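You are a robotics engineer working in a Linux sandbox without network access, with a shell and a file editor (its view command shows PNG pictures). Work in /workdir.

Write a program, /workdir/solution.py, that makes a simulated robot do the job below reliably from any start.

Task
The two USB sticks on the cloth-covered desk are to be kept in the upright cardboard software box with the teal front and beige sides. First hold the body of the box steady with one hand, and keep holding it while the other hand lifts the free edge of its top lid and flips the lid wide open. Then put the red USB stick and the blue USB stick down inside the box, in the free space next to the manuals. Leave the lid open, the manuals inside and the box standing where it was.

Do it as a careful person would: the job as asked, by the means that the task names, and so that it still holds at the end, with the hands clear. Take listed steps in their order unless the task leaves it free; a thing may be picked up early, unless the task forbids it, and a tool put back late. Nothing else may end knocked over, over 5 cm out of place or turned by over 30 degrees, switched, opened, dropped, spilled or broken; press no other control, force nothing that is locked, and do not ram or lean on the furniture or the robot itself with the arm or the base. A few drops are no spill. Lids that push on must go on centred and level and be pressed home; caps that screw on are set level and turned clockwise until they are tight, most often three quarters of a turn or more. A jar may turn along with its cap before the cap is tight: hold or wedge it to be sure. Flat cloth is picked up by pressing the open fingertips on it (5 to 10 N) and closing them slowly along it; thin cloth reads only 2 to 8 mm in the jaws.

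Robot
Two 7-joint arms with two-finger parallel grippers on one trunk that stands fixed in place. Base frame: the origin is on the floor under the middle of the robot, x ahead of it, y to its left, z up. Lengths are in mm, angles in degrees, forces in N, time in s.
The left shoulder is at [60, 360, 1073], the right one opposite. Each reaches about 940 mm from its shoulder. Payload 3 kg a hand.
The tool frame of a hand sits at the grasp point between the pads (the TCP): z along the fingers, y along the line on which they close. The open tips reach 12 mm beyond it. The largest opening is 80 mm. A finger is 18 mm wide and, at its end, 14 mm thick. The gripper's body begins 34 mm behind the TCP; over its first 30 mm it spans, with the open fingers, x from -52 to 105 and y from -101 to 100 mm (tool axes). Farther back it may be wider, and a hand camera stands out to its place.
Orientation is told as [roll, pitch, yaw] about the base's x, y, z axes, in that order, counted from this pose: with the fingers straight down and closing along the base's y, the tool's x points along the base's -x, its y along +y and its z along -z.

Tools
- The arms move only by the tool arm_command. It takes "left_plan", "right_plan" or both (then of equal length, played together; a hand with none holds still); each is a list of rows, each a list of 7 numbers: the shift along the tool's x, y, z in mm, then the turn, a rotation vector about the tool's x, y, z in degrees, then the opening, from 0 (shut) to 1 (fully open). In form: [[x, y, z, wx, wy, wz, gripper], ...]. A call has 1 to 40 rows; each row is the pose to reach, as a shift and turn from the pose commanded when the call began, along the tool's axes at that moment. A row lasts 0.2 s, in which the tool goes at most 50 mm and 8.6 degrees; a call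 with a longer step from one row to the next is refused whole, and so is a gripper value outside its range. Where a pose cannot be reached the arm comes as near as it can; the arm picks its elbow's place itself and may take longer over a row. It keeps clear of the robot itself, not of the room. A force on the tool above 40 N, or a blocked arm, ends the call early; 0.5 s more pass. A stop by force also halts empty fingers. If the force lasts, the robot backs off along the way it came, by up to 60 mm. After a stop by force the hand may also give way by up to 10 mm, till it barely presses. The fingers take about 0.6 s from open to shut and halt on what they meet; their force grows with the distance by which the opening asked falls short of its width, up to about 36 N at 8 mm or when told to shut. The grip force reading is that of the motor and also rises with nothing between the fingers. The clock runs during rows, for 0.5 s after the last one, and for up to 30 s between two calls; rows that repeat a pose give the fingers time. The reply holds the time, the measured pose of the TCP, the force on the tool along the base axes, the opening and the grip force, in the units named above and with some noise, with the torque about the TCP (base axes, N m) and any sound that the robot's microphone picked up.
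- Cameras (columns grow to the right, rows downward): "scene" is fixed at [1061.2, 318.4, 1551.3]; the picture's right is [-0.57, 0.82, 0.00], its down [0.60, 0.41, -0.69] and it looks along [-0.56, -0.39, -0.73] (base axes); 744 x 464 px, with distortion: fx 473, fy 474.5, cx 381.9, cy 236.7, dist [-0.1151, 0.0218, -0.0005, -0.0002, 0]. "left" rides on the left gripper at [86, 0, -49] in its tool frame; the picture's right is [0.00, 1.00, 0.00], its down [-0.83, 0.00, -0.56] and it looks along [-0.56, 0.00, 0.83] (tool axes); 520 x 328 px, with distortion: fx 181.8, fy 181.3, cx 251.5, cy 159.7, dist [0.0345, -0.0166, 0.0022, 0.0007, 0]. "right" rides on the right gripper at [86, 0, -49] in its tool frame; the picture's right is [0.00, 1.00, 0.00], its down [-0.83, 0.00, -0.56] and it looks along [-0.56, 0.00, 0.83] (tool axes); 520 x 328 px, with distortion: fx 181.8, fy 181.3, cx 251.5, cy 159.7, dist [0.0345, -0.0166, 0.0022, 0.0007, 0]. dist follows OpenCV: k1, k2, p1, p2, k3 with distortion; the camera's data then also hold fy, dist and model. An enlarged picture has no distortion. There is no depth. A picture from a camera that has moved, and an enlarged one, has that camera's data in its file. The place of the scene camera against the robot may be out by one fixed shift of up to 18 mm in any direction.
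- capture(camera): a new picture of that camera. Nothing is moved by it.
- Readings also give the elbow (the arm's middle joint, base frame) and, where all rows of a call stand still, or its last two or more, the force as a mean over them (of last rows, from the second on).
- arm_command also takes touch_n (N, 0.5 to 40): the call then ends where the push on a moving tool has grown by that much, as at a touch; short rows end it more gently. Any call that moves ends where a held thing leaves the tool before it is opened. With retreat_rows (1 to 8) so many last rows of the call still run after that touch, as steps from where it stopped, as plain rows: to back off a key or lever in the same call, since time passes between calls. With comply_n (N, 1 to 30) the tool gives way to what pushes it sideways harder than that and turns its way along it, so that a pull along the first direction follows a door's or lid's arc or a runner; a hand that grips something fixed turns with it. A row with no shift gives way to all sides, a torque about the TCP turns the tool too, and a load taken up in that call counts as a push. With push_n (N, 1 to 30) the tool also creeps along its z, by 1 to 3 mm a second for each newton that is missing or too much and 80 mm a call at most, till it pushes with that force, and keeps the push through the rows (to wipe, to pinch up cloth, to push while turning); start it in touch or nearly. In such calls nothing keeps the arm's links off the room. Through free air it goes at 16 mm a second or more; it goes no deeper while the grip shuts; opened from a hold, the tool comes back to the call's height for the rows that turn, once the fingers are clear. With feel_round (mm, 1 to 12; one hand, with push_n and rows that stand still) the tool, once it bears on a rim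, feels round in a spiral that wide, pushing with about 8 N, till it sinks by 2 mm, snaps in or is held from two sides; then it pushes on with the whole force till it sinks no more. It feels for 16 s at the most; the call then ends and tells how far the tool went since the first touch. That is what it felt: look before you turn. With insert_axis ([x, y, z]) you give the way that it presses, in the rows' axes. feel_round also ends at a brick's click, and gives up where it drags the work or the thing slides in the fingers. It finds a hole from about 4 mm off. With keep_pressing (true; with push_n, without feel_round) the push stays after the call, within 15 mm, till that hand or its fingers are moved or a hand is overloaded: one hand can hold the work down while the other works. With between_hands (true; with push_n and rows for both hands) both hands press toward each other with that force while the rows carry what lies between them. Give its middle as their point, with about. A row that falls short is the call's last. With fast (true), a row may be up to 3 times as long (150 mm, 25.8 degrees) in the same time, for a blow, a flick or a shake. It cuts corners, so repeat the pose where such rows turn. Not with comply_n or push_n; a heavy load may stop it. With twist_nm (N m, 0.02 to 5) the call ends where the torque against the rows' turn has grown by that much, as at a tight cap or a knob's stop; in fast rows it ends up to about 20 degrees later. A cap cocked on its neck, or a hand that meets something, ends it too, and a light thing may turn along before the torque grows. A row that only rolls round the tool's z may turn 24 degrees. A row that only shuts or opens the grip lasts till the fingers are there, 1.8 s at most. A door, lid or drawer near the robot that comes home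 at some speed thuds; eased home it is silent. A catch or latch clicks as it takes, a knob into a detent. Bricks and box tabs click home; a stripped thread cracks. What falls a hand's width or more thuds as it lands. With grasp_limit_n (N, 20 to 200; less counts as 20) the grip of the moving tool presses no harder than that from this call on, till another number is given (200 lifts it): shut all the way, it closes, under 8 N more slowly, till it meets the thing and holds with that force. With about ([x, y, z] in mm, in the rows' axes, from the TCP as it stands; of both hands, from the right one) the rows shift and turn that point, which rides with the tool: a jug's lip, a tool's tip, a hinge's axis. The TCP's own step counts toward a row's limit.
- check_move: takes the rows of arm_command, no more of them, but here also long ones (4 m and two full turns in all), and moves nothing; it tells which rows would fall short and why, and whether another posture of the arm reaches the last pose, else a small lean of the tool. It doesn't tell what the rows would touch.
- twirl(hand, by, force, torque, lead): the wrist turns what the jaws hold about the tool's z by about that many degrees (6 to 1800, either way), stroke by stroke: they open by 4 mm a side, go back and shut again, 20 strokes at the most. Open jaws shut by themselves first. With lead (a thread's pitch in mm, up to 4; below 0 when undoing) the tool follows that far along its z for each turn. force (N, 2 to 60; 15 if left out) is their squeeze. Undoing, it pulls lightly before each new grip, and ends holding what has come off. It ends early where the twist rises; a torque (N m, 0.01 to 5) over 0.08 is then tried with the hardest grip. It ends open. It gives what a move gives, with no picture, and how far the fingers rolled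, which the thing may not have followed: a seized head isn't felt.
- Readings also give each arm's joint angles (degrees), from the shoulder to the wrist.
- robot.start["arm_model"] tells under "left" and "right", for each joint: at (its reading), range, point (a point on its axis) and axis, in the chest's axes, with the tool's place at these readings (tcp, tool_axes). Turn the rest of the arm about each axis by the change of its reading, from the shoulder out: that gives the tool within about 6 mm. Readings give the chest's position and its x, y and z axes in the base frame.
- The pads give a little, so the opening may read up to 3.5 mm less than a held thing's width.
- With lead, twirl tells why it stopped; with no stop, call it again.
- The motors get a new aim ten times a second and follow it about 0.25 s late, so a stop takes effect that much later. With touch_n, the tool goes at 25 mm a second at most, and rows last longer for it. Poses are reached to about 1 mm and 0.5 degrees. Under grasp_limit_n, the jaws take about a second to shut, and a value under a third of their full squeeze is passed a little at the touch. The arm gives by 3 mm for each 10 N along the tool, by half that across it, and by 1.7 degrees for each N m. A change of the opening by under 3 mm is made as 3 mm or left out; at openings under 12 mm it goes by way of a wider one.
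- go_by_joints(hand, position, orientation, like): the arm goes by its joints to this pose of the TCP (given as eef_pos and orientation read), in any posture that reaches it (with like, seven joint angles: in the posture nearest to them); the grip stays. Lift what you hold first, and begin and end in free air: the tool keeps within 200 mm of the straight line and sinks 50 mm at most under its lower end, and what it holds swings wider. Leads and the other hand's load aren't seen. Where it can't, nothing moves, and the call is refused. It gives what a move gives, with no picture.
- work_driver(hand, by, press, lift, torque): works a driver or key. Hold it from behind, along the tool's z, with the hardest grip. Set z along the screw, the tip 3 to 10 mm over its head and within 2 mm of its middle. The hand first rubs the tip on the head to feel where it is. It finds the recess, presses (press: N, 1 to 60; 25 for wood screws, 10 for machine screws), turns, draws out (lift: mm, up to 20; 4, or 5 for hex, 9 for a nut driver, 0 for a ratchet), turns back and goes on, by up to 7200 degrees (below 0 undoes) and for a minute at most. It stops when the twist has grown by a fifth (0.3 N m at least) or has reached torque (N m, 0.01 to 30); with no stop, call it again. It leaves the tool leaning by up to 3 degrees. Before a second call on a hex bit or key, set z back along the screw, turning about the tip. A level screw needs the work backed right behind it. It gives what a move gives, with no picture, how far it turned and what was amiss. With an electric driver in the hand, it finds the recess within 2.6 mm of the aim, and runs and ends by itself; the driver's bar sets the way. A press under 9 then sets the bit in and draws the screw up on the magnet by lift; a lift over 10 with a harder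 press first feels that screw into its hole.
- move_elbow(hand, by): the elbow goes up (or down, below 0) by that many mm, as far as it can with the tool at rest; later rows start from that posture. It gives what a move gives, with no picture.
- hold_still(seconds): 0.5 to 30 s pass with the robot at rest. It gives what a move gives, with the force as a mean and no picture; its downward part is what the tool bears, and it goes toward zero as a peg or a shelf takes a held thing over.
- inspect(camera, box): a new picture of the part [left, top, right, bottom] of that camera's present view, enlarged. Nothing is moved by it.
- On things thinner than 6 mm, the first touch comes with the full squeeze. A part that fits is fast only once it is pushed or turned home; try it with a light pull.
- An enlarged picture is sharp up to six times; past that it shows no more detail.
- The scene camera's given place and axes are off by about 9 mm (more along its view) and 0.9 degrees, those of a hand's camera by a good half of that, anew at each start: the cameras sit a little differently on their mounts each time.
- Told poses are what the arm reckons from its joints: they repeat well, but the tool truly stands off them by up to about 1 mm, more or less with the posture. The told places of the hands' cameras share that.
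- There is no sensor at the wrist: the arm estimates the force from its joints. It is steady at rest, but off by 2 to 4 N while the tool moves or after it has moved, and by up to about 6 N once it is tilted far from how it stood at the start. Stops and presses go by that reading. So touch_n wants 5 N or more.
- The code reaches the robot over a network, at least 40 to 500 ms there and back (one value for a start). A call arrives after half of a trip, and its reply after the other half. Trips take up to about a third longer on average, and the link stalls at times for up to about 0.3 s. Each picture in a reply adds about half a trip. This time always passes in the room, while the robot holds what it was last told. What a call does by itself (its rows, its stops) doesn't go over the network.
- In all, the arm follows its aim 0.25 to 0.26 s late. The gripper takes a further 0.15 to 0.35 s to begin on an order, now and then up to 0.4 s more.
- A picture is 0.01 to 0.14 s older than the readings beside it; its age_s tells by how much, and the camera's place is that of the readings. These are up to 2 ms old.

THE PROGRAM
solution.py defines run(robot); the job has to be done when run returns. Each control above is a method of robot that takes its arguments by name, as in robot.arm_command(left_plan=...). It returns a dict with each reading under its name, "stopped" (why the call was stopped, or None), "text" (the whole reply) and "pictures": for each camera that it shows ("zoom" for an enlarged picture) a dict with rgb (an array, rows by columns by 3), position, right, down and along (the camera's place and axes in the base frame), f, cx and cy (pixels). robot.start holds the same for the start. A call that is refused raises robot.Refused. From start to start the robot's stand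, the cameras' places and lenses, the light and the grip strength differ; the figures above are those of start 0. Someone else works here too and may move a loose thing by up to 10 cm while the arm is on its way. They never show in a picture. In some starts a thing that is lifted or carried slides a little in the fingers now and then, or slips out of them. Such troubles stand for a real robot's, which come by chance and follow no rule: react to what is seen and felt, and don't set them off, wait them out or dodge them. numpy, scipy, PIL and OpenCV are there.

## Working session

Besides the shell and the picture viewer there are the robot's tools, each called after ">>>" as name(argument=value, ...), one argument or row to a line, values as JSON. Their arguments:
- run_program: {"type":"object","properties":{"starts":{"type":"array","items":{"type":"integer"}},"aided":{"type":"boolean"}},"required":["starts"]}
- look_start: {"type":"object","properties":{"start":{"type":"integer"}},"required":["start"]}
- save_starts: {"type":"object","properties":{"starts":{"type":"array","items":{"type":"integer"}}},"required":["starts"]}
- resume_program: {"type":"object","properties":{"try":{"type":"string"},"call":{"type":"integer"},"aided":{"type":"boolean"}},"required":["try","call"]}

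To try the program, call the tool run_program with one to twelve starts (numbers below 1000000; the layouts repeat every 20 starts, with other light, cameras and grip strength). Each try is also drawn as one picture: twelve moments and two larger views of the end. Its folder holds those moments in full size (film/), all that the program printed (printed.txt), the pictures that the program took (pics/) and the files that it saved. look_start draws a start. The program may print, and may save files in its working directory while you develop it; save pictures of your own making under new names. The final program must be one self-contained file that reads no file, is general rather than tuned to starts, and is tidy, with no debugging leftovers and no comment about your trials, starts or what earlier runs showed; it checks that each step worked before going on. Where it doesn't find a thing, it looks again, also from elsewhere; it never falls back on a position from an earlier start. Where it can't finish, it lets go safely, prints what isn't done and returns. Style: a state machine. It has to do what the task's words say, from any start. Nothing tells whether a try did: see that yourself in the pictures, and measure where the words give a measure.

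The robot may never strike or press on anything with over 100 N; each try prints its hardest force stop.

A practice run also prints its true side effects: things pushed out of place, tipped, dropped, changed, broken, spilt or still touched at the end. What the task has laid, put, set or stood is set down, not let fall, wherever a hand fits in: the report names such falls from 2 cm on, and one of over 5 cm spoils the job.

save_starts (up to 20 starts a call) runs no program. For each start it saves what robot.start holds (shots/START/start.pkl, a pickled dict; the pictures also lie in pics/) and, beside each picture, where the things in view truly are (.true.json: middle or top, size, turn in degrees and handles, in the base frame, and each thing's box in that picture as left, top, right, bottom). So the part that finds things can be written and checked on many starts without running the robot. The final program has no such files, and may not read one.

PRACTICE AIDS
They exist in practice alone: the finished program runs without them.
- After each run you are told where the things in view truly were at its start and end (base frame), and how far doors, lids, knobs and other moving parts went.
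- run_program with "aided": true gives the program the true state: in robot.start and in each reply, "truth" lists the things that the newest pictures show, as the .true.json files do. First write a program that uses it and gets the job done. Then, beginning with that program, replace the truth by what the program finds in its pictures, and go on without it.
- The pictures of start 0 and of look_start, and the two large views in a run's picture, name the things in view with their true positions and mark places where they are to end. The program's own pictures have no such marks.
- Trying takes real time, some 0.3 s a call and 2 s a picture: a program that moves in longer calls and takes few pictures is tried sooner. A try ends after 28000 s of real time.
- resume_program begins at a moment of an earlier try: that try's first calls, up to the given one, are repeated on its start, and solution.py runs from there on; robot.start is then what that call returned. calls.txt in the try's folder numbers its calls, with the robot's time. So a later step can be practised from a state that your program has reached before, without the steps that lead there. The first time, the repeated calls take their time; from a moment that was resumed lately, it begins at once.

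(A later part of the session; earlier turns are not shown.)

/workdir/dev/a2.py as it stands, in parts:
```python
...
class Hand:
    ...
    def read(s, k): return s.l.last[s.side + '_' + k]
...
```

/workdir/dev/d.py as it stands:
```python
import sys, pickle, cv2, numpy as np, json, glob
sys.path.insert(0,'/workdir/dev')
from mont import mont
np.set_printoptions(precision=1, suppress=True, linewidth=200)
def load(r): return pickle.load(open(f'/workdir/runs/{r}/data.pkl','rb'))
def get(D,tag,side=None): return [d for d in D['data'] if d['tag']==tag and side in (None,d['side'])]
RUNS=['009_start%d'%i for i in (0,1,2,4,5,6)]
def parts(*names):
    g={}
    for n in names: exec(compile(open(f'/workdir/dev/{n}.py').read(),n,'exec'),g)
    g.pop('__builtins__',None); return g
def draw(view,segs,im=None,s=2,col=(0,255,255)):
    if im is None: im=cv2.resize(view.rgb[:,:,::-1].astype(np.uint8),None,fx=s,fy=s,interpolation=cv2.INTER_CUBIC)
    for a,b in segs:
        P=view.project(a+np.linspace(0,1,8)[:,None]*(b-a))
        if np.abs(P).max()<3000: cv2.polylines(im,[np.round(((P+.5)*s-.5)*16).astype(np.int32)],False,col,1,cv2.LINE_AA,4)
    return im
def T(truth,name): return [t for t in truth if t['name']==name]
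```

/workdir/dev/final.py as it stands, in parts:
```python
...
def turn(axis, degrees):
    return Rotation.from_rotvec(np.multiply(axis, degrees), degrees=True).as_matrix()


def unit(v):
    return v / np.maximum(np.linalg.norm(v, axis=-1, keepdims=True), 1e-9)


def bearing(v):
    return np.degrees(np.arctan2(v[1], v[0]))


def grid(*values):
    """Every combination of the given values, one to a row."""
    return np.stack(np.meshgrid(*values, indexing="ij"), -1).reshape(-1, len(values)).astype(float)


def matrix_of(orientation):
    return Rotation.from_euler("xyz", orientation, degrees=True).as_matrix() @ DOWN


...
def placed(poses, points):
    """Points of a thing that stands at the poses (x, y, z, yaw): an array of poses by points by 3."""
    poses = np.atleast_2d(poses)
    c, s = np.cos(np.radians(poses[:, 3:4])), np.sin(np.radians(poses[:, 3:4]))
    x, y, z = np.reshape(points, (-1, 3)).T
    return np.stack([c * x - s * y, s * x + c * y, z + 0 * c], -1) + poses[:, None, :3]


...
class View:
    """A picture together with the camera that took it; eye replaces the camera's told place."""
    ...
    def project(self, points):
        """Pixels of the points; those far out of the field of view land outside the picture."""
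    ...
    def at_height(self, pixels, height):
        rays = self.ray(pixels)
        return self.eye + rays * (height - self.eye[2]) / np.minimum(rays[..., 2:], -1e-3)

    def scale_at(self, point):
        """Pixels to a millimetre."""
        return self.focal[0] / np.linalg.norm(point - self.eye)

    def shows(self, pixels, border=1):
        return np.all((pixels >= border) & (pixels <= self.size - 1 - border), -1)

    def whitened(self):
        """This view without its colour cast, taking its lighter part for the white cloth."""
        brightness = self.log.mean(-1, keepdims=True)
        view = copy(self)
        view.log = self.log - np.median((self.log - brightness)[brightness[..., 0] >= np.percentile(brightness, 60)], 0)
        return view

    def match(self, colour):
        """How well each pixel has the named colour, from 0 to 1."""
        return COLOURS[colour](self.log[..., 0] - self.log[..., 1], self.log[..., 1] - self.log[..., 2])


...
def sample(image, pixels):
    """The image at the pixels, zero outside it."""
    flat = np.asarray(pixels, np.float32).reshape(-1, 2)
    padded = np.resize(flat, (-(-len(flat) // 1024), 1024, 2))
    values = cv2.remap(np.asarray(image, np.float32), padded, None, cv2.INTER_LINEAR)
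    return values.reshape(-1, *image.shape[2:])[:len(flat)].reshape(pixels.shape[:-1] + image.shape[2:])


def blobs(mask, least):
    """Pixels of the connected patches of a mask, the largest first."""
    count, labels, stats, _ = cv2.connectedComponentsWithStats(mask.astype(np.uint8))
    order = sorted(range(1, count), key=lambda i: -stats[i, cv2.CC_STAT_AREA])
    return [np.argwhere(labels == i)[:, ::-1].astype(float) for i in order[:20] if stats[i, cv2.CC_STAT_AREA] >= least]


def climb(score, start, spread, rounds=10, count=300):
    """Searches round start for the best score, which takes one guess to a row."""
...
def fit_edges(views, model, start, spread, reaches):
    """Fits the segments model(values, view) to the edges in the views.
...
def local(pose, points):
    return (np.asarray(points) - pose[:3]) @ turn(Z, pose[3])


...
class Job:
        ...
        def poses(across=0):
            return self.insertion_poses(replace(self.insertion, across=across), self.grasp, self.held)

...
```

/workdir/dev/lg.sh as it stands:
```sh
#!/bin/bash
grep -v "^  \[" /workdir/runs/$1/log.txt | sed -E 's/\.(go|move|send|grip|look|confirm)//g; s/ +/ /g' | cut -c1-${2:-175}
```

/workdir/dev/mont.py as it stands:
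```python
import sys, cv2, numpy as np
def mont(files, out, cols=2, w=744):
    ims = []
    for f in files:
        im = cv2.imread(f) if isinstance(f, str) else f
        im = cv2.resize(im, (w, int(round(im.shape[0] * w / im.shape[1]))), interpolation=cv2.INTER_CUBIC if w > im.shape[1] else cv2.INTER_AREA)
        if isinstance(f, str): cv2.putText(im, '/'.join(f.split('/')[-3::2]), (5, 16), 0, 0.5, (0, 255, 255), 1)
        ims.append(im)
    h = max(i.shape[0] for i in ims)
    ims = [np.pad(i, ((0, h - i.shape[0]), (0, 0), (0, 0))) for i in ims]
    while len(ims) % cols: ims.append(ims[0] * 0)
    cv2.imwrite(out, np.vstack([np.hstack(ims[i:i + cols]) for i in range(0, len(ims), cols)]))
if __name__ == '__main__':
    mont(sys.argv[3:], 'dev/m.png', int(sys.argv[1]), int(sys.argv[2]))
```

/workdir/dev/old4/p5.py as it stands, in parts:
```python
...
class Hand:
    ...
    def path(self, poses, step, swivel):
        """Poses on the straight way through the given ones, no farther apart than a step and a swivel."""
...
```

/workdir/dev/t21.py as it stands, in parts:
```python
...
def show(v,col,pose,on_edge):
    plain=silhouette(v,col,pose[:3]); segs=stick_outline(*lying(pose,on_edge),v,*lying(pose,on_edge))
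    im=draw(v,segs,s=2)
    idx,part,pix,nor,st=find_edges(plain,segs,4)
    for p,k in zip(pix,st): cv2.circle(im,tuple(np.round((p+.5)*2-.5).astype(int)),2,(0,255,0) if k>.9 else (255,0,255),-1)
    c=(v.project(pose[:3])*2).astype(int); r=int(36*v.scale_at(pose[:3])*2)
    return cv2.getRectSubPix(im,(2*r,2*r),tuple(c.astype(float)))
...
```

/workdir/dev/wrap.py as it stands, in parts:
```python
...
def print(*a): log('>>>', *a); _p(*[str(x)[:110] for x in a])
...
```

```bash
cd /workdir; dev/lg.sh 022_start110 150 | grep -E "^t=.* (carry|shift|regain)|TRUE usb|measure_held|>>>" | cut -c1-150 | head -70; dev/lg.sh 022_start110 150 | grep -B22 -m1 "no grasp" | grep -v "^t="
```

```text
 TRUE usb stick [815.0, -50.0, 755.0] -90.0 90
 TRUE usb stick [575.0, 130.0, 755.0] -90.0 90
t=118.6 carry ar l [798. -50.5 928.2] [ 0 28 -171] F [-1 0 1] o 0.0 e [ 320 195 1182] STOP stopped in row 7 (left hand): the held thing left the tool;
>>> carry: stopped in row 7 (left hand): the held thing left the tool; the commanded pose is now the measured one
t=120.0 regain ar l [797.9 -50.5 997.4] [ 0 28 -171] F [-1 0 -2] o 0.0 e [ 312 200 1205] 
 TRUE usb stick [864.0, -81.0, 755.0] -85.0 90
>>> pick: the red stick is no longer where it was
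t=213.5 shift ar r [798.5 -49.3 775.9] [ 0 28 -171] F [ 0 -1 0] o 18.2 e [ 316 -169 1141] 
t=216.7 shift.set_down ar r [797.6 -49.7 765. ] [ 0 28 -171] F [1 0 0] o 18.2 e [ 317 -168 1133] STOP stopped in row 11 (right hand): the force on the
t=219.5 shift.set_down ar r [797.6 -49.6 765. ] [ 0 28 -172] F [0 0 0] o 35.2 e [ 317 -168 1133] 
t=221.2 shift.set_down ar r [797.4 -49.7 795. ] [ 0 28 -171] F [ 0 -1 0] o 35.2 e [ 312 -169 1156] 
 TRUE usb stick [814.0, -47.0, 755.0] -80.0 90
t=268.1 carry ar l [798. -49.7 874.3] [ 0 28 -170] F [-2 1 -1] o 0.0 e [ 286 130 1124] STOP stopped in row 5 (left hand): the held thing left the tool
>>> carry: stopped in row 5 (left hand): the held thing left the tool; the commanded pose is now the measured one
t=270.1 regain ar l [798.3 -49.2 994.1] [ 0 28 -170] F [-1 -1 0] o 0.0 e [ 277 139 1176] 
t=309.2 carry ar l [796.3 -49.9 997.8] [ 0 28 -170] F [-1 0 0] o 18.1 e [ 276 139 1180] 
 TRUE usb stick [813.0, -47.0, 987.0] -79.0 90
 measure_held (array([ 4.9, 0.1, 13.5]), np.float64(28.0)) 0.1s
t=313.0 carry.travel ar l [ 715.8 -59.5 1001.7] [ 18 -32 -125] F [-1 1 -1] o 0.0 e [ 274 194 1255] STOP stopped in row 11 (left hand): the held thing 
>>> carry: stopped in row 11 (left hand): the held thing left the tool; the commanded pose is now the measured one
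 TRUE usb stick [720.0, -106.0, 758.0] -22.0 90
t=373.6 carry ar l [ 722.4 -101.7 996.9] [ 0 35 76] F [-2 0 -2] o 0.0 e [ 322 220 1208] STOP stopped in row 10 (left hand): the held thing left the to
>>> carry: stopped in row 10 (left hand): the held thing left the tool; the commanded pose is now the measured one
 TRUE usb stick [746.0, -98.0, 758.0] 134.0 90
t=429.1 shift ar r [750.3 -92.5 776.6] [ 0 4 -139] F [-1 1 1] o 0.0 e [ 365 -307 1176] STOP stopped in row 9 (right hand): the held thing left the too
>>> shift: stopped in row 9 (right hand): the held thing left the tool; the commanded pose is now the measured one
t=431.9 regain ar r [750.6 -92.6 998. ] [ 0 4 -139] F [ 0 0 -1] o 0.0 e [ 318 -319 1269] 
 TRUE usb stick [757.0, -93.0, 757.0] 143.0 86
t=489.3 shift ar r [818.1 -48.7 778.7] [ 0 12 -179] F [0 0 2] o 18.3 e [ 368 -254 1097] 
t=492.7 shift.set_down ar r [817.7 -49.3 766.8] [ 0 12 -179] F [-2 0 0] o 18.2 e [ 368 -254 1088] STOP stopped in row 11 (right hand): the force on th
t=495.4 shift.set_down ar r [817.8 -49.3 766.8] [ 0 12 -179] F [-1 0 0] o 35.2 e [ 368 -254 1088] 
t=497.1 shift.set_down ar r [818. -49.7 796.3] [ 0 12 -179] F [ 1 0 -3] o 35.2 e [ 368 -257 1111] 
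t=544.8 carry ar l [796.5 -49.7 997.1] [ 0 28 -163] F [-2 0 -1] o 18.2 e [ 281 139 1167] 
 TRUE usb stick [815.0, -44.0, 987.0] 108.0 90
 measure_held (array([ 6. , 0.2, 15. ]), np.float64(28.1)) 0.1s
t=549.0 carry.travel ar l [ 702.3 -61.8 1004.8] [ 14 -42 -114] F [-1 -1 0] o 0.0 e [ 264 195 1267] STOP stopped in row 12 (left hand): the held thing 
>>> carry: stopped in row 12 (left hand): the held thing left the tool; the commanded pose is now the measured one
 TRUE usb stick [708.0, -150.0, 777.0] 179.0 180
>>> choose: no grasp reaches the red stick
>>> choose: no grasp reaches the red stick
>>> choose: no grasp reaches the red stick
>>> find_stick: given up
t=688.9 carry ar l [556.9 130.2 997.8] [ 0 28 -180] F [-1 0 -1] o 18.1 e [ 128 332 1391] 
 TRUE usb stick [573.0, 130.0, 988.0] -90.0 90
 measure_held (array([ 2.7, 0.5, 15.3]), np.float64(27.8)) 0.1s
t=694.0 carry.travel ar l [ 623.4 -62.6 1004.1] [ 1 -62 -91] F [-1 -1 -2] o 18.1 e [ 241 261 1326] 
 TRUE usb stick [623.0, -168.0, 986.0] 0.0 0
 TRUE usb stick [624.0, -307.0, 984.0] 0.0 1
 measure_held (array([ 5.2, 0.4, 15.7]), np.float64(27.8)) 0.1s
 TRUE usb stick [625.0, -308.0, 831.0] 0.0 0
>>> Not done: put the red stick in the box
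 measure_stick (([718.1, 376.8, 757.5, 93.7]), f32(0.44413367)) 0.2s
 measure_stick (([713.9, 398. , 745.4, 93.3]), f32(0.7566997)) 0.2s
 search_stick [(1.28, [569, 130, 756, 178], False), (0.69, [561, 136, 730, 178], True)] 0.1s
 measure_stick (([568.6, 128. , 759.3, 180.6]), f32(1.0)) 0.1s
 measure_stick (([573.3, 117.3, 774.6, 208. ]), f32(0.75)) 0.2s
 CHECK_MOVE every row is in reach
 search_stick [(0.31, [654, 213, 753, 83], True), (0.3, [655, 220, 756, 86], True), (0.21, [716, 369, 758, 96], True)] 0.1s
 measure_stick (([641.9, 183. , 700. , 96. ]), f32(0.4466516)) 0.3s
 measure_stick (([676.7, 268.8, 866.9, 93.2]), f32(0.38374868)) 0.2s
 measure_stick (([709. , 411.9, 456.4, 93.9]), f32(0.8333333)) 0.1s
 measure_stick (([714.8, 377.2, 733. , 93.5]), f32(0.9375)) 0.1s
 search_stick [(2.4, [571, 132, 755, -180], False), (2.38, [572, 133, 756, -179], False), (1.49, [568, 130, 742, -183], True)] 0.1s
 measure_stick (([ 569.3, 130.3, 754.5, -179.2]), f32(1.0)) 0.1s
 measure_stick (([ 587.4, 159.4, 797.2, -179.4]), f32(0.71428573)) 0.2s
 measure_stick (([711. , 375.4, 750.4, -85.8]), f32(0.41995168)) 0.4s
 measure_stick (([715.4, 375.7, 746.4, -85.8]), f32(0.82120776)) 0.1s
 raised_points 3235 2.1s
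>>> choose: no grasp reaches the red stick
```

```bash
cd /workdir/dev; python - <<'E'
from d import *
D=load('022_start110')['data']
k=[i for i,d in enumerate(D) if d['tag'].startswith('find_stick') and d['colour']=='red' and d['truth'] and any(abs(t['centre'][2]-777)<2 for t in d['truth'] if t['name']=='usb stick')]
print(k,[D[i]['tag'] for i in k[:12]]); print([t for t in D[k[0]]['truth'] if t['name']=='usb stick'])
ims=[cv2.resize(D[i]['cam']['rgb'][:,:,::-1],(520,328)) for i in k[-6:]]
mont(ims,'m.png',3,480)
E
```

```text
[119, 120, 121, 122, 123, 124, 125, 126, 127, 128, 129, 130, 131, 132, 134, 135, 136, 137, 138, 139, 140, 141, 143, 144, 145, 146, 147, 148, 149, 150] ['find_stick.scan', 'find_stick.scan', 'find_stick.scan', 'find_stick.recognise', 'find_stick.recognise', 'find_stick.recognise', 'find_stick.scan', 'find_stick.scan', 'find_stick.scan', 'find_stick.recognise', 'find_stick.recognise', 'find_stick.recognise']
[{'name': 'usb stick', 'centre': [708.0, -150.0, 777.0], 'size': [19.0, 10.0, 54.0], 'yaw': 179.0, 'tilt': 180, 'foot_top_z': [750.0, 804.0]}, {'name': 'usb stick', 'centre': [575.0, 130.0, 755.0], 'size': [19.0, 10.0, 54.0], 'yaw': -90.0, 'tilt': 90, 'foot_top_z': [750.0, 760.0]}]
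```

View /workdir/dev/m.png

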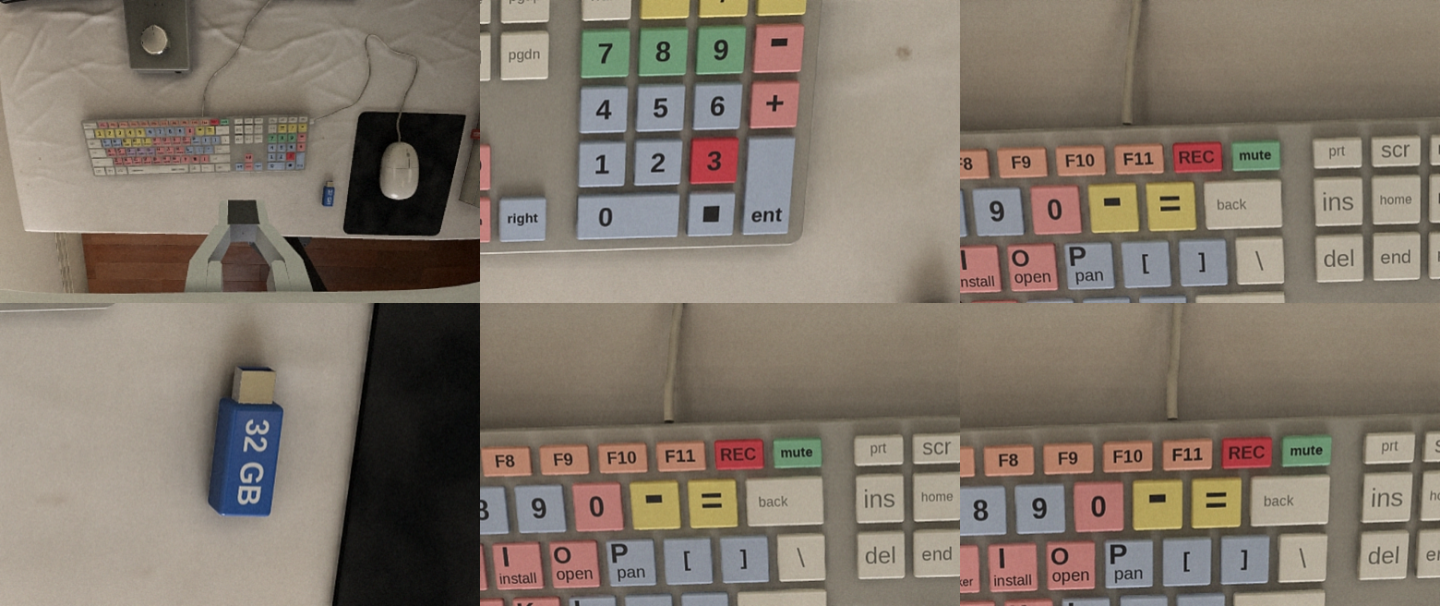

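```bash
cd /workdir; for r in 022_start102 022_start106; do dev/lg.sh $r 170 | grep -B5 -A5 -m1 "go_by_joints was refused"; echo; done; dev/lg.sh 021_start14 170 | grep -B6 -A8 -m1 "go_by_joints was refused"; grep -B1 -A1 -i refus runs/022_start102/calls.txt | cut -c1-300; grep -n go_by runs/022_start102/calls.txt | cut -c1-260
```

```text
t=52.2 let_go.leave_box ar l [498.1 -38.9 996. ] [-71 90 108] F [0 0 0] o 80.0 e [ 115 209 1357] 
t=53.0 let_go.locate_box.view_from_above ar r [ 643.8 -255. 1105.4] [ 0 0 -180] F [1 0 1] o 80.0 e [ 172 -318 1377] 
 measure_box [ 648.7 -237.8 934.4 -0.2] 0.0s
 find_gap -18.0 0.0s
t=55.6 find_stick.scan.travel.park go r [ 520.4 -559. 1200. ] [ 0 0 -180] F [-1 -1 2] o 80.0 e [ 55 -441 1389] 
>>> find_stick: go_by_joints was refused: it found no way there; nothing moved
t=60.7 find_stick.scan.travel go l [650.2 150.4 994.9] [ 0 25 156] F [ 2 0 -2] o 80.0 e [ 195 332 1369] 
t=61.6 find_stick.scan ar l [650. 150. 994.6] [ 0 25 156] F [ 1 0 -2] o 80.0 e [ 195 331 1369] 
t=62.7 find_stick.scan ar l [583.1 125.7 993.8] [ 0 25 156] F [2 1 1] o 80.0 e [ 149 326 1385] 
t=63.7 find_stick.scan ar l [609.6 59.1 994.3] [ 0 25 156] F [ 2 1 -1] o 80.0 e [ 191 312 1368] 
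 search_stick [(1.32, [810, 1, 753, 180], False), (1.04, [811, 6, 747, 177], True), (0.29, [654, 267, 753, 91], True)] 0.1s

t=176.8 carry ar r [846.8 -83.2 997.5] [ 6 20 -174] F [0 1 1] o 17.8 e [ 323 -213 1198] 
 TRUE usb stick [845.0, -85.0, 981.0] -86.0 100
 measure_held (array([-17.6, -0.3, 11.2]), np.float64(25.2)) 0.1s
t=178.8 carry.travel ar r [ 846.3 -82.4 1092.6] [ 6 20 -174] F [ 1 2 -1] o 17.8 e [ 332 -229 1197] 
t=181.0 carry.travel ar r [ 644.6 -82.5 1092.6] [ 6 20 -174] F [1 0 0] o 17.8 e [ 160 -274 1372] 
>>> carry: go_by_joints was refused: it found no way there; nothing moved
 TRUE usb stick [643.0, -84.0, 1076.0] -86.0 100
 measure_held (array([-13.3, -0.1, 12.5]), np.float64(4.8)) 1.8s
>>> The red stick has slid in the fingers.
 CHECK_MOVE every row is in reach
t=185.5 put_back.travel ar r [ 847.1 -82.3 1098.4] [ 6 20 -174] F [0 1 0] o 17.8 e [ 336 -231 1191] 

t=399.1 pick ar l [ 672.5 -164.9 827. ] [ 0 -20 -90] F [-1 -1 -2] o 35.0 e [ 274 124 1143] 
t=403.3 pick ar l [ 672.7 -163.6 814.4] [ 0 -20 -91] F [-1 0 0] o 35.0 e [ 276 123 1137] STOP stopped in row 18 (left hand): the force on the tool changed by as much as w
t=405.7 pick ar l [ 672.7 -163.6 814.5] [ 0 -20 -91] F [ 0 -1 -1] o 18.0 e [ 276 123 1137] 
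t=407.8 carry ar l [ 672.5 -164.2 995.7] [ 0 -20 -90] F [ 0 0 -2] o 17.8 e [ 259 143 1214] 
 measure_held (array([-13. , 0.7, 9.5]), np.float64(-20.0)) 0.2s
t=409.8 carry.travel ar l [ 672. -164.4 1091.3] [ 0 -20 -90] F [-1 -1 -1] o 17.8 e [ 270 159 1222] 
>>> carry: go_by_joints was refused: it found no way there; nothing moved
 TRUE usb stick [672.0, -169.0, 1082.0] 0.0 90
 measure_held (array([-12.3, 0.7, 9.1]), np.float64(-20.0)) 0.1s
t=411.1 carry.travel ar l [ 625.4 -164.4 1091.2] [ 0 -20 -90] F [ 0 0 -2] o 17.8 e [ 217 156 1274] 
>>> carry: go_by_joints was refused: it found no way there; nothing moved
 TRUE usb stick [626.0, -169.0, 1082.0] 0.0 90
 measure_held (array([-11.9, 0.3, 8.9]), np.float64(-20.0)) 0.1s
>>> carry: go_by_joints was refused: it found no way there; nothing moved
 measure_held (array([-13.6, 0.4, 10. ]), np.float64(-20.0)) 0.0s
4:4 6.3 s go_by_joints
7:7 11.2 s go_by_joints
8:8 14.7 s go_by_joints
34:34 55.6 s go_by_joints
35:35 60.7 s go_by_joints
73:73 107.8 s go_by_joints
84:84 125.9 s go_by_joints
113:113 169.5 s go_by_joints
124:124 187.7 s go_by_joints
```

```bash
cd /workdir/dev; cp final.py final_022.py; mkdir -p old6; cp p?.py old6/; cat > p3.py <<'E'
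# ---------------------------------------------------------------- the sticks
# Only the coloured body is sought: the origin in its middle, x along it, y across its broad face.

STICK = np.array([20.7, 9.2, 5.0])       # half sizes of the body
PLUG = 12.0                              # the metal plug stands out this far at one end
ROUNDING = 2.0
GRAZING = 0.27                           # a face seen at a flatter slope mirrors the desk and shows no colour
PINCH = np.array([0.0, 0.0, 7.0])        # where the pads press on it, in tool axes
HUES = {"red": (1, -1, 0), "blue": (-1, 0, 1)}
ATTITUDES = {"flat": np.eye(3), "on edge": turn(X, 90), "upright": turn(Z, 90) @ turn(Y, 90)}


@dataclass(frozen=True)
class Stick:
    """A stick at rest; the yaw of its pose is that of its longer side as seen from above."""
    pose: np.ndarray
    attitude: str

    centre = property(lambda self: self.pose[:3])
    upright = property(lambda self: self.attitude == "upright")
    half_sizes = property(lambda self: np.abs(ATTITUDES[self.attitude]) @ STICK)
    extent = property(lambda self: np.abs(ATTITUDES[self.attitude]) @ (STICK + PLUG * X))
    ground = property(lambda self: self.pose[2] - self.half_sizes[2])
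    top = property(lambda self: self.pose[2] + self.half_sizes[2])

    def frame(self, slope=0.0):
        return self.centre, turn(Z, self.pose[3]) @ turn(Y, slope) @ ATTITUDES[self.attitude]

    def covers(self, points):
        return np.all(np.abs(local(self.pose, points)) < self.extent + [6, 6, 12], 1)

    def top_points(self):
        return placed(self.pose, grid(np.linspace(-1, 1, 15), [-1, 0, 1], [1]) * self.extent)[0]


def stick_outline(centre, axes, view, about_centre, about_axes):
    """The outline of the rounded body; which edges form it is settled at the pose "about"."""
    core = STICK - ROUNDING
    eye = (view.eye - about_centre) @ about_axes
    facing = unit(eye)
    edges = []
    for (a, b, c), i, j in product(((0, 1, 2), (1, 2, 0), (2, 0, 1)), (-1, 1), (-1, 1)):
        if (i * facing[b] > GRAZING) != (j * facing[c] > GRAZING):
            edge = np.array([-core, core])
            edge[:, b], edge[:, c] = i * core[b], j * core[c]
            if a == 1 and GRAZING < j * facing[c] < 0.8:
                edge[:, b] = 0           # the plug may hide the far half of this end
            outward = unit(np.cross(edge[1] - edge[0], eye - edge[0]))
            edges.append(edge + ROUNDING * outward * np.sign(outward @ edge[0]))
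    return centre + np.array(edges) @ axes.T


def silhouette(view, colour, point):
    """The view reduced to the stick's hue, without the print that a stick at that point would show."""
    brush = np.ones((2 * int(1.6 * view.scale_at(point)) + 1,) * 2)
    pure, bright = (cv2.morphologyEx(image @ np.float32(HUES[colour]), cv2.MORPH_CLOSE, brush) for image in (view.log, view.soft))
    plain = copy(view)
    plain.soft = 100 + np.dstack([60 * np.clip(pure, -0.2, 0.8), 1.5 * bright])
    return plain


def stick_likeness(views, colour, attitude):
    """A score, up to 1 for each view, of how much the views look like the stick resting at given poses."""
    length, width, height = np.abs(ATTITUDES[attitude]) @ STICK
    inside = grid(np.linspace(3 - length, length - 3, 7), [2.5 - width, 0, width - 2.5], [height - 1.5])
    beside = grid(np.linspace(-length, length, 5), [-width - 5.5, width + 5.5], [max(height - 9, 0)])
    beyond = grid([-length - 5.5, length + 5.5], [-4, 4], [max(height - 9, 0)])
    maps = [view.match(colour) for view in views]

    def score(poses):
        total = np.zeros(len(poses))
        for view, seen in zip(views, maps):
            on, side, end = (sample(seen, view.project(placed(poses, p))) for p in (inside, beside, beyond))
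            ends = np.minimum(on[:, :6].mean(1), on[:, -6:].mean(1))
            shown = view.shows(view.project(poses[:, :3]))
            total += np.maximum((on.mean(1) + ends) / 2 - side.mean(1) - end.mean(1), -0.1) - 0.1 * shown
        return total

    return score


def search_stick(views, colour, grounds):
    """Where the stick may rest on a ground at one of those heights, as (score, stick), the likeliest first."""
    scores = {attitude: stick_likeness(views, colour, attitude) for attitude in ATTITUDES}
    found = []
    for view in views:
        mask = cv2.morphologyEx((view.match(colour) > 0.4).astype(np.uint8), cv2.MORPH_CLOSE, np.ones((3, 3)))
        for blob, (attitude, score) in product(blobs(mask, 12), scores.items()):
            flat = view.at_height(blob, grounds.mean())[:, :2]
            long = np.linalg.eigh(np.cov(flat.T))[1][:, 1]
            half_height = np.abs(ATTITUDES[attitude][2]) @ STICK
            tops = np.array([view.at_height(blob.mean(0), ground + 2 * half_height - 5) for ground in grounds])
            guesses = np.c_[tops[:, :2], grounds + half_height, np.full(len(grounds), bearing(long))]
            values = score(guesses)
            if values.max() > 0.1:
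                pose, value = climb(score, guesses[values.argmax()], [2, 2, 3, 12], rounds=4, count=100)
                found.append((value, Stick(pose, attitude)))
    return sorted(found, key=lambda f: -f[0])


def measure_stick(views, colour, guess):
    """The stick by its outline near the guess, and the share of the outline that fits.

    It is taken to rest level, unless it fits much better propped up at one end.
    """
    def frame(values):
        return Stick(values[:4], guess.attitude).frame(values[4])

    def fit(slope):
        values, share = fit_edges(plain, lambda values, view, about: stick_outline(*frame(values), view, *frame(about)),
                                  [*guess.pose, slope], np.array([5, 5, 8, 10, 5 if slope else 0.1]), reaches)
        return Stick(values[:4], guess.attitude), (share - 0.1 * bool(slope)) * (np.linalg.norm(values[:3] - guess.centre) < 35)

    plain = [silhouette(view, colour, guess.centre) for view in views]
    reaches = np.maximum(np.array([7, 4, 2, 1.3]) * views[0].scale_at(guess.centre), 2)
    level = fit(0)
    return level if level[1] > 0.8 else max(level, fit(-15), fit(15), key=lambda found: found[1])


E
cat > t43.py <<'E'
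# recognise: evaluate fits on all saved close views
from d import *
import os,time
exec(open('p0.py').read());exec(open('p1.py').read());exec(open('p2.py').read());exec(open('p3.py').read())
rows=[]
for run in sorted(os.listdir('../runs')):
    if run<'018' or not os.path.exists(f'../runs/{run}/data.pkl'): continue
    DD=load(run); D=DD['data']
    def view(d):
        r=d['read']; s=d['side']; return (d['cam'], np.array(r[s+'_eef_pos'])+matrix_of(r[s+'_orientation'])@DD['mount'][s])
    i=0;n=0
    while i<len(D)-3:
        if [d['tag'] for d in D[i:i+3]]==['find_stick.scan']*3:
            j=i+3
            while j<len(D) and D[j]['tag'] in('find_stick.recognise','find_stick'): j+=1
            n+=1
            if n<=14: rows.append(dict(run=run,i=i,scan=[view(d) for d in D[i:i+3]],close=[view(d) for d in D[i+3:j]],tags=[d['tag'] for d in D[i+3:j]],box=D[i]['box'],colour=D[i]['colour'],truth=[t for t in D[i+2]['truth'] or [] if t['name']=='usb stick']))
            i=j
        else: i+=1
for r in rows:
    for k in ('scan','close'): r[k]=[({**p,'rgb':cv2.imencode('.png',p['rgb'])[1]},e) for p,e in r[k]]
pickle.dump(rows,open('scans.pkl','wb')); print(len(rows),sum(len(r['close']) for r in rows))
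E
python t43.py; ls -la scans.pkl
```

```text
209 629
-rw-r--r-- 1 agent agent 288707724 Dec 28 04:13 scans.pkl
```

```bash
cd /workdir/dev; cat > t44.py <<'E'
from d import *
import time
for n in 'p0 p1 p2 p3'.split(): exec(open(n+'.py').read())
rows=pickle.load(open('scans.pkl','rb'))
def V(c): return View({**c[0],'rgb':cv2.imdecode(c[0]['rgb'],-1)},c[1])
def truth_att(t):
    h=t['foot_top_z'][1]-t['foot_top_z'][0]
    return 'flat' if h<14 else 'on edge' if 17<h<21 else 'upright' if h>50 else 'odd%d'%h
out=[]
for r in rows:
    vs=[V(c).whitened() for c in r['scan']]; cl=[V(c) for c in r['close']]
    grounds=np.arange(738,r['box'][2]+8,5)
    for col in ('red','blue'):
        tested=[]
        for score,g in search_stick(vs,col,grounds):
            if score>0.15 and len(tested)<3 and all(np.linalg.norm(g.centre[:2]-p)>20 for p in tested):
                tested.append(g.centre[:2])
                d=[np.linalg.norm(v.project(g.centre)-v.size/2)/v.size[0] for v in cl]
                t=min(r['truth'],key=lambda t:np.linalg.norm(np.subtract(t['centre'],g.centre)[:2]),default=None)
                ok=t is not None and np.linalg.norm(np.subtract(t['centre'],g.centre)[:2])<20
                if not cl or min(d)>0.25: out.append((r['run'],r['i'],col,ok and truth_att(t),len(tested),score,g,None,t)); continue
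                v=[cl[int(np.argmin(np.array(d)+0.02*np.arange(len(d))))]]
                fits={}
                for att in ATTITUDES:
                    s,share=measure_stick(v,col,Stick(g.pose+[0,0,g.top-Stick(g.pose,att).top,0],att))
                    fits[att]=(s.pose,float(share),float(stick_likeness(v,col,att)(s.pose[None])[0]))
                out.append((r['run'],r['i'],col,ok and truth_att(t),len(tested),score,g,fits,t))
pickle.dump([(*o[:6],(o[6].pose,o[6].attitude),*o[7:]) for o in out],open('fits.pkl','wb'))
E
time python t44.py; cat > t45.py <<'E'
from d import *
from collections import Counter
out=pickle.load(open('fits.pkl','rb'))
print(Counter((o[3],o[6][1],o[4],o[7] is not None) for o in out))
def show(o): print(o[0],o[1],o[2],o[3],o[4],round(o[5],2),o[6][0].round(),o[6][1],'|',*[f"{a[:2]} z{f[0][2]:.0f} {f[1]:.2f} {f[2]:.2f};" for a,f in o[7].items()],o[8] and o[8]['centre'][2] if o[3] else '')
print('FALSE'); 
for o in out:
    if o[7] and not o[3] and max(f[1] for f in o[7].values())>0.7: show(o)
print('TRUE odd')
for o in out:
    if o[7] and o[3]:
        best=max(o[7],key=lambda a:o[7][a][1])
        if best!=o[3] or o[7][best][1]<0.8 or o[7][best][2]<0.4 or o[3]=='upright': show(o)
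print(np.percentile([o[7][o[3]][2] for o in out if o[7] and o[3] in o[7]],[0,2,10,50,90]).round(2).tolist())
E
python t45.py
```

```text
Counter({(np.False_, 'upright', 2, False): 309, ('flat', 'flat', 1, True): 238, (np.False_, 'upright', 3, False): 237, (np.False_, 'upright', 1, False): 92, (np.False_, 'upright', 2, True): 75, (np.False_, 'upright', 3, True): 74, ('flat', 'flat', 3, True): 21, ('flat', 'flat', 1, False): 21, ('on edge', 'on edge', 1, True): 21, ('flat', 'flat', 2, True): 19, (np.False_, 'upright', 1, True): 12, ('upright', 'upright', 1, True): 11, (np.False_, 'on edge', 3, False): 9, (np.False_, 'flat', 1, False): 6, (np.False_, 'flat', 1, True): 5, ('odd24', 'flat', 1, True): 5, (np.False_, 'on edge', 3, True): 4, ('flat', 'flat', 2, False): 4, (np.False_, 'flat', 3, False): 3, ('flat', 'upright', 1, True): 3, ('odd17', 'flat', 2, True): 2, ('flat', 'upright', 2, True): 2, ('flat', 'upright', 1, False): 2, ('odd15', 'flat', 1, True): 2, ('flat', 'upright', 3, True): 1, (np.False_, 'flat', 3, True): 1, (np.False_, 'on edge', 2, False): 1, ('flat', 'on edge', 3, True): 1, (np.False_, 'on edge', 2, True): 1, ('odd15', 'flat', 2, True): 1, ('upright', 'upright', 3, False): 1})
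FALSE
020_start12 38 blue False 3 0.57 [ 561.  155.  919. -179.] upright | fl z935 0.23 -0.10; on z901 0.61 0.16; up z889 0.88 0.69; 
020_start13 56 blue False 2 0.58 [563. 150. 909. 178.] upright | fl z757 0.00 0.70; on z892 0.58 0.14; up z881 0.88 0.79; 
020_start14 37 blue False 3 0.57 [579. 202. 904. 184.] upright | fl z760 0.00 -0.10; on z903 0.50 0.12; up z892 0.88 0.63; 
020_start15 30 blue False 3 0.58 [585. 203. 920. 181.] upright | fl z937 0.02 0.00; on z904 0.71 0.09; up z893 0.88 0.61; 
020_start17 31 blue False 2 0.62 [561. 153. 916. 180.] upright | fl z939 0.15 -0.10; on z901 0.52 0.14; up z889 0.88 0.72; 
020_start19 77 blue False 2 0.58 [ 577.  159.  760. -162.] on edge | fl z754 1.00 0.08; on z761 0.24 -0.20; up z749 0.12 0.09; 
021_start0 32 blue False 3 0.58 [630. 207. 936. 179.] upright | fl z953 0.72 -0.08; on z897 0.00 0.16; up z886 0.00 0.72; 
021_start1 39 blue False 3 0.57 [589. 153. 923. 183.] upright | fl z759 0.00 -0.20; on z903 0.71 0.09; up z892 0.88 0.60; 
022_start101 31 blue False 3 0.54 [558. 103. 911. 182.] upright | fl z757 0.00 -0.09; on z899 0.54 0.14; up z888 0.88 0.69; 
022_start105 31 blue False 3 0.54 [586. 205. 911. 181.] upright | fl z760 0.00 -0.08; on z897 0.73 0.10; up z886 0.88 0.67; 
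022_start106 99 blue False 2 0.56 [ 659. -101.  907.   91.] upright | fl z761 0.00 -0.19; on z902 0.47 0.09; up z890 0.83 0.58; 
022_start106 108 blue False 2 0.58 [ 658. -100.  898.   85.] upright | fl z762 0.00 -0.20; on z902 0.49 0.14; up z893 0.83 0.63; 
022_start108 32 blue False 3 0.56 [560. 157. 902. 179.] upright | fl z758 0.00 0.70; on z896 0.54 0.13; up z884 0.88 0.68; 
022_start109 66 blue False 3 0.58 [608. 155. 904. 181.] upright | fl z759 0.00 0.70; on z895 0.55 0.14; up z884 0.88 0.73; 
022_start110 125 red False 2 2.11 [716. 369. 749.  93.] upright | fl z457 0.00 -0.20; on z730 1.00 0.10; up z730 0.88 0.90; 
TRUE odd
018_start10 11 blue flat 1 2.11 [569. 132. 749. 179.] flat | fl z756 1.00 0.34; on z772 0.76 -0.07; up z733 0.40 -0.20; 755.0
018_start10 25 blue flat 1 1.73 [563. 135. 745. 174.] flat | fl z756 0.64 0.26; on z740 0.31 -0.11; up z726 0.26 -0.14; 755.0
018_start10 39 blue flat 1 1.54 [564. 134. 747. 174.] flat | fl z757 0.61 0.21; on z769 0.52 -0.15; up z740 0.16 -0.20; 755.0
018_start11 12 blue flat 1 1.9 [ 570.  182.  751. -180.] flat | fl z757 1.00 0.28; on z830 0.00 0.04; up z733 0.38 -0.20; 755.0
018_start2 25 blue flat 1 1.14 [556. 186. 742. 174.] flat | fl z758 0.46 0.11; on z738 0.32 -0.20; up z728 0.19 0.34; 755.0
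018_start2 25 blue flat 3 0.47 [566. 169. 754. 159.] upright | fl z757 0.22 0.08; on z754 0.14 -0.20; up z753 0.24 0.23; 755.0
018_start2 41 blue flat 1 1.08 [557. 185. 744. 174.] flat | fl z757 0.45 0.10; on z737 0.34 -0.08; up z729 0.02 0.34; 755.0
018_start2 49 blue flat 1 1.11 [556. 186. 742. 175.] flat | fl z757 0.47 0.11; on z737 0.37 -0.07; up z727 0.16 0.23; 755.0
018_start2 57 blue flat 1 1.21 [560. 184. 747. 177.] flat | fl z758 0.47 0.10; on z737 0.35 -0.07; up z732 0.12 0.06; 755.0
018_start2 65 blue flat 1 1.14 [556. 186. 743. 174.] flat | fl z758 0.50 0.12; on z738 0.33 -0.20; up z728 0.10 0.07; 755.0
018_start7 11 blue flat 1 1.65 [567. 131. 750. 179.] flat | fl z759 1.00 0.04; on z823 0.00 -0.03; up z735 0.33 -0.20; 755.0
018_start7 26 blue flat 1 1.8 [ 570.  130.  757. -179.] flat | fl z759 0.68 0.34; on z767 0.52 0.06; up z734 0.20 -0.20; 755.0
018_start8 11 blue flat 1 1.99 [571. 180. 752. 179.] flat | fl z758 1.00 0.39; on z768 0.52 -0.00; up z737 0.33 -0.20; 755.0
020_start12 30 blue flat 1 1.69 [571. 181. 748. 180.] flat | fl z757 1.00 0.00; on z829 0.00 -0.09; up z730 0.44 -0.20; 755.0
020_start13 11 blue flat 1 1.62 [570. 180. 747. 178.] flat | fl z756 1.00 0.10; on z821 0.00 -0.02; up z731 0.33 -0.20; 755.0
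020_start13 26 blue flat 1 1.46 [568. 182. 746. 181.] flat | fl z746 0.21 -0.05; on z744 0.16 -0.20; up z730 0.00 -0.10; 755.0
020_start13 31 blue flat 1 0.56 [565. 185. 742. 179.] flat | fl z747 0.09 -0.10; on z743 0.09 -0.10; up z735 0.11 -0.10; 755.0
020_start16 11 blue flat 1 2.03 [567. 182. 749. 180.] flat | fl z758 1.00 0.21; on z821 0.00 -0.01; up z721 0.38 -0.20; 755.0
020_start16 27 blue flat 1 1.5 [567. 181. 752. 178.] flat | fl z758 0.35 0.04; on z755 0.18 -0.01; up z737 0.05 -0.20; 755.0
020_start16 41 blue flat 1 1.51 [567. 182. 752. 178.] flat | fl z757 0.30 0.09; on z751 0.19 -0.02; up z735 0.05 -0.20; 755.0
020_start17 11 blue flat 1 2.0 [568. 183. 749. 180.] flat | fl z757 1.00 0.23; on z826 0.00 0.06; up z728 0.40 -0.20; 755.0
020_start18 11 blue flat 1 1.83 [568. 180. 751. 179.] flat | fl z759 1.00 0.03; on z824 0.00 -0.06; up z737 0.34 -0.20; 755.0
020_start19 11 blue flat 1 1.45 [569. 180. 752. 179.] flat | fl z757 1.00 0.11; on z773 0.70 -0.14; up z737 0.33 -0.20; 755.0
020_start19 36 red odd17 2 1.52 [722. -76. 756.  55.] flat | fl z781 0.83 0.47; on z755 0.56 0.13; up z742 0.38 -0.20; 758.0
020_start19 40 red odd17 2 1.28 [722. -75. 755.  58.] flat | fl z764 1.00 0.69; on z758 0.56 0.29; up z892 0.00 0.13; 758.0
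020_start19 40 blue flat 2 0.84 [590. 169. 752.  90.] upright | fl z766 0.25 -0.07; on z773 0.21 -0.08; up z751 0.16 -0.20; 755.0
020_start19 62 red odd24 1 1.94 [ 682. -268.  940.  112.] flat | fl z945 0.90 0.46; on z931 0.55 0.23; up z928 0.45 -0.20; 944.0
020_start19 69 red odd24 1 1.95 [ 683. -268.  942.  111.] flat | fl z944 0.90 0.45; on z931 0.54 0.18; up z926 0.49 -0.20; 944.0
020_start19 69 blue flat 2 0.92 [ 574.  194.  742. -135.] flat | fl z746 0.62 0.07; on z746 0.73 -0.20; up z729 0.10 -0.20; 755.0
020_start19 69 blue flat 3 0.64 [ 577.  165.  756. -155.] on edge | fl z753 1.00 0.06; on z766 0.90 -0.20; up z745 0.12 0.02; 755.0
020_start19 77 red odd24 1 1.99 [ 683. -269.  941.  111.] flat | fl z946 0.90 0.46; on z931 0.54 0.21; up z921 0.35 -0.15; 944.0
020_start19 77 blue flat 1 1.01 [ 573.  191.  745. -136.] flat | fl z754 0.91 0.08; on z747 0.73 -0.20; up z731 0.10 -0.20; 755.0
020_start19 83 blue flat 1 1.47 [568. 181. 749. 180.] flat | fl z757 1.00 0.12; on z825 0.00 -0.02; up z731 0.34 -0.20; 755.0
020_start19 97 red odd24 1 1.16 [ 684. -267.  944.  112.] flat | fl z949 1.00 0.73; on z946 0.30 -0.17; up z930 0.28 -0.20; 944.0
020_start19 102 red odd24 1 1.92 [ 683. -269.  941.  113.] flat | fl z945 0.90 0.44; on z932 0.54 0.22; up z926 0.47 -0.20; 944.0
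021_start0 11 blue flat 1 1.58 [619. 182. 750. 177.] flat | fl z759 1.00 0.01; on z823 0.00 -0.05; up z735 0.30 -0.20; 755.0
021_start14 11 blue flat 1 1.59 [570. 179. 749. 179.] flat | fl z756 1.00 0.07; on z776 0.70 -0.16; up z729 0.39 -0.20; 755.0
021_start14 51 red flat 2 0.79 [ 677. -176.  800.  117.] flat | fl z836 0.00 0.11; on z979 0.00 0.02; up z784 0.51 -0.11; 805.0
021_start14 57 red flat 2 1.65 [ 675. -176.  806.  116.] flat | fl z834 0.00 0.57; on z773 0.00 0.23; up z772 0.11 -0.20; 805.0
021_start8 11 blue flat 1 2.02 [ 569.  180.  750. -181.] flat | fl z756 1.00 0.40; on z775 0.57 0.01; up z734 0.33 -0.20; 755.0
021_start8 27 red upright 1 2.65 [ 680. -112.  831.  179.] upright | fl z835 0.05 0.04; on z837 0.44 0.14; up z827 0.88 0.90; 827.0
021_start8 35 red upright 1 2.66 [ 679. -112.  829.  182.] upright | fl z585 0.00 0.89; on z837 0.54 0.11; up z831 1.00 0.90; 827.0
021_start8 42 red upright 1 2.68 [ 679. -112.  832. -182.] upright | fl z846 0.34 0.04; on z838 0.44 0.11; up z829 0.88 0.90; 827.0
021_start8 49 red upright 1 2.67 [ 680. -112.  832. -182.] upright | fl z647 0.00 0.58; on z837 0.54 0.11; up z831 0.88 0.90; 827.0
021_start8 56 red upright 1 2.68 [ 679. -112.  830.  177.] upright | fl z846 0.05 0.04; on z838 0.45 0.11; up z827 0.88 0.90; 827.0
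021_start8 63 red upright 1 2.66 [ 680. -112.  834. -180.] upright | fl z586 0.00 0.89; on z836 0.51 0.11; up z831 1.00 0.90; 827.0
021_start8 70 red upright 1 2.68 [ 679. -113.  829.  180.] upright | fl z646 0.00 0.58; on z838 0.45 0.11; up z827 0.88 0.90; 827.0
021_start8 77 red upright 1 2.69 [ 680. -112.  832. -182.] upright | fl z645 0.00 0.58; on z837 0.48 0.11; up z830 1.00 0.90; 827.0
021_start8 84 red upright 1 2.68 [ 679. -112.  832. -181.] upright | fl z646 0.00 0.58; on z837 0.45 0.11; up z827 0.88 0.90; 827.0
021_start8 91 red upright 1 2.67 [ 680. -112.  832.  179.] upright | fl z585 0.00 0.89; on z837 0.49 0.11; up z830 1.00 0.90; 827.0
021_start8 98 red upright 1 2.67 [ 679. -112.  830. -180.] upright | fl z844 0.12 -0.02; on z836 0.49 0.11; up z827 0.88 0.90; 827.0
022_start100 11 blue flat 1 1.53 [619. 180. 751. 179.] flat | fl z756 1.00 -0.04; on z822 0.00 -0.09; up z718 0.37 -0.20; 755.0
022_start100 26 blue flat 1 1.49 [615. 182. 748. 176.] flat | fl z757 0.59 0.20; on z747 0.32 -0.10; up z732 0.06 0.11; 755.0
022_start100 41 blue flat 1 1.35 [613. 185. 745. 181.] flat | fl z757 0.50 0.16; on z752 0.40 -0.02; up z729 0.12 0.07; 755.0
022_start101 11 blue flat 1 1.19 [567. 131. 746. 180.] flat | fl z757 1.00 -0.03; on z829 0.00 -0.09; up z733 0.37 -0.20; 755.0
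022_start102 11 blue flat 1 1.88 [569. 181. 752. 180.] flat | fl z759 1.00 0.05; on z822 0.00 -0.04; up z748 0.51 -0.20; 755.0
022_start104 11 blue flat 1 1.39 [568. 129. 752. 180.] flat | fl z759 1.00 0.00; on z833 0.00 -0.08; up z738 0.33 -0.20; 755.0
022_start105 11 blue flat 1 1.53 [570. 181. 746. 181.] flat | fl z756 1.00 0.25; on z824 0.00 -0.01; up z730 0.34 -0.20; 755.0
022_start106 11 blue flat 1 1.7 [618. 180. 747. 180.] flat | fl z756 1.00 0.23; on z827 0.00 -0.01; up z732 0.33 -0.20; 755.0
022_start106 26 blue flat 1 0.59 [609. 186. 739. 180.] flat | fl z742 0.24 -0.01; on z728 0.22 -0.19; up z736 0.20 -0.20; 755.0
022_start106 31 blue flat 1 0.44 [613. 187. 742. 180.] flat | fl z742 0.00 -0.10; on z738 0.00 -0.10; up z726 0.00 -0.10; 755.0
022_start106 43 blue flat 1 0.43 [613. 188. 741. 183.] flat | fl z741 0.00 -0.10; on z737 0.00 -0.10; up z725 0.00 -0.10; 755.0
022_start106 53 blue flat 1 0.52 [610. 187. 740. 178.] flat | fl z742 0.09 -0.10; on z738 0.04 -0.10; up z724 0.00 -0.10; 755.0
022_start106 63 blue flat 1 0.5 [610. 186. 740. 179.] flat | fl z743 0.20 -0.08; on z734 0.20 -0.02; up z728 0.12 -0.20; 755.0
022_start106 74 blue flat 1 0.57 [610. 185. 740. 179.] flat | fl z744 0.24 -0.02; on z752 0.19 -0.06; up z728 0.14 -0.20; 755.0
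022_start106 99 blue odd15 1 1.9 [669. -83. 758.  88.] flat | fl z765 0.86 0.58; on z732 0.56 0.21; up z792 0.00 -0.20; 758.0
022_start106 108 blue odd15 1 1.92 [669. -83. 760.  89.] flat | fl z766 0.86 0.56; on z729 0.56 0.21; up z793 0.00 -0.20; 758.0
022_start107 11 blue flat 1 1.95 [569. 128. 748. 180.] flat | fl z757 1.00 0.23; on z829 0.00 -0.04; up z737 0.24 -0.20; 755.0
022_start108 12 blue flat 1 1.53 [570. 181. 750. 178.] flat | fl z757 1.00 0.12; on z825 0.00 -0.05; up z745 0.61 -0.20; 755.0
022_start109 11 blue flat 1 1.97 [619. 180. 750. 179.] flat | fl z758 1.00 0.14; on z825 0.00 -0.04; up z735 0.33 -0.20; 755.0
022_start109 26 blue flat 1 1.19 [608. 184. 742. 174.] flat | fl z755 0.52 0.15; on z729 0.34 -0.17; up z724 0.16 0.27; 755.0
022_start109 26 blue flat 2 0.62 [623. 165. 758. 154.] upright | fl z755 0.38 0.14; on z773 0.22 -0.01; up z758 0.03 0.04; 755.0
022_start109 51 blue flat 1 1.25 [610. 183. 744. 174.] flat | fl z754 0.52 0.12; on z733 0.33 -0.03; up z729 0.18 0.07; 755.0
022_start110 11 blue flat 1 2.02 [569. 130. 752. 181.] flat | fl z760 1.00 0.15; on z834 0.00 -0.04; up z684 0.00 -0.20; 755.0
022_start110 26 blue flat 1 1.63 [590. 126. 749.  96.] upright | fl z767 0.12 -0.09; on z746 0.11 -0.20; up z739 0.25 -0.20; 755.0
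022_start110 37 blue flat 1 1.78 [562. 131. 749. 175.] flat | fl z759 0.65 0.32; on z763 0.09 -0.20; up z733 0.13 0.06; 755.0
022_start110 52 blue flat 1 1.75 [563. 131. 750. 174.] flat | fl z759 0.65 0.34; on z741 0.40 -0.20; up z736 0.23 -0.14; 755.0
022_start110 62 blue flat 1 1.54 [591. 124. 751.  98.] upright | fl z860 0.00 -0.03; on z747 0.21 -0.20; up z745 0.30 -0.20; 755.0
022_start110 62 blue flat 2 0.93 [568. 130. 754. 181.] flat | fl z759 0.50 0.10; on z756 0.31 0.11; up z730 0.45 -0.20; 755.0
022_start110 98 red odd15 2 1.71 [753. -97. 757.  53.] flat | fl z764 1.00 0.72; on z757 0.56 0.31; up z896 0.00 0.67; 757.0
022_start110 108 blue flat 1 0.96 [592. 122. 753. 100.] upright | fl z768 0.00 0.07; on z763 0.18 -0.20; up z766 0.66 -0.20; 755.0
022_start110 108 blue flat 2 0.73 [568. 129. 754. 182.] flat | fl z758 0.40 0.05; on z766 0.23 -0.20; up z741 0.16 -0.20; 755.0
022_start111 26 blue flat 1 0.97 [574. 178. 758. 179.] flat | fl z757 0.73 0.33; on z772 0.73 0.01; up z742 0.19 -0.20; 755.0
022_start111 37 red on edge 1 2.32 [715. -62. 762.  45.] on edge | fl z769 0.55 0.57; on z800 0.00 0.58; up z762 0.57 0.16; 762.0
[-0.1, -0.06, 0.11, 0.72, 0.81]
real	7m0.288s
user	6m51.683s
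sys	0m1.320s
```

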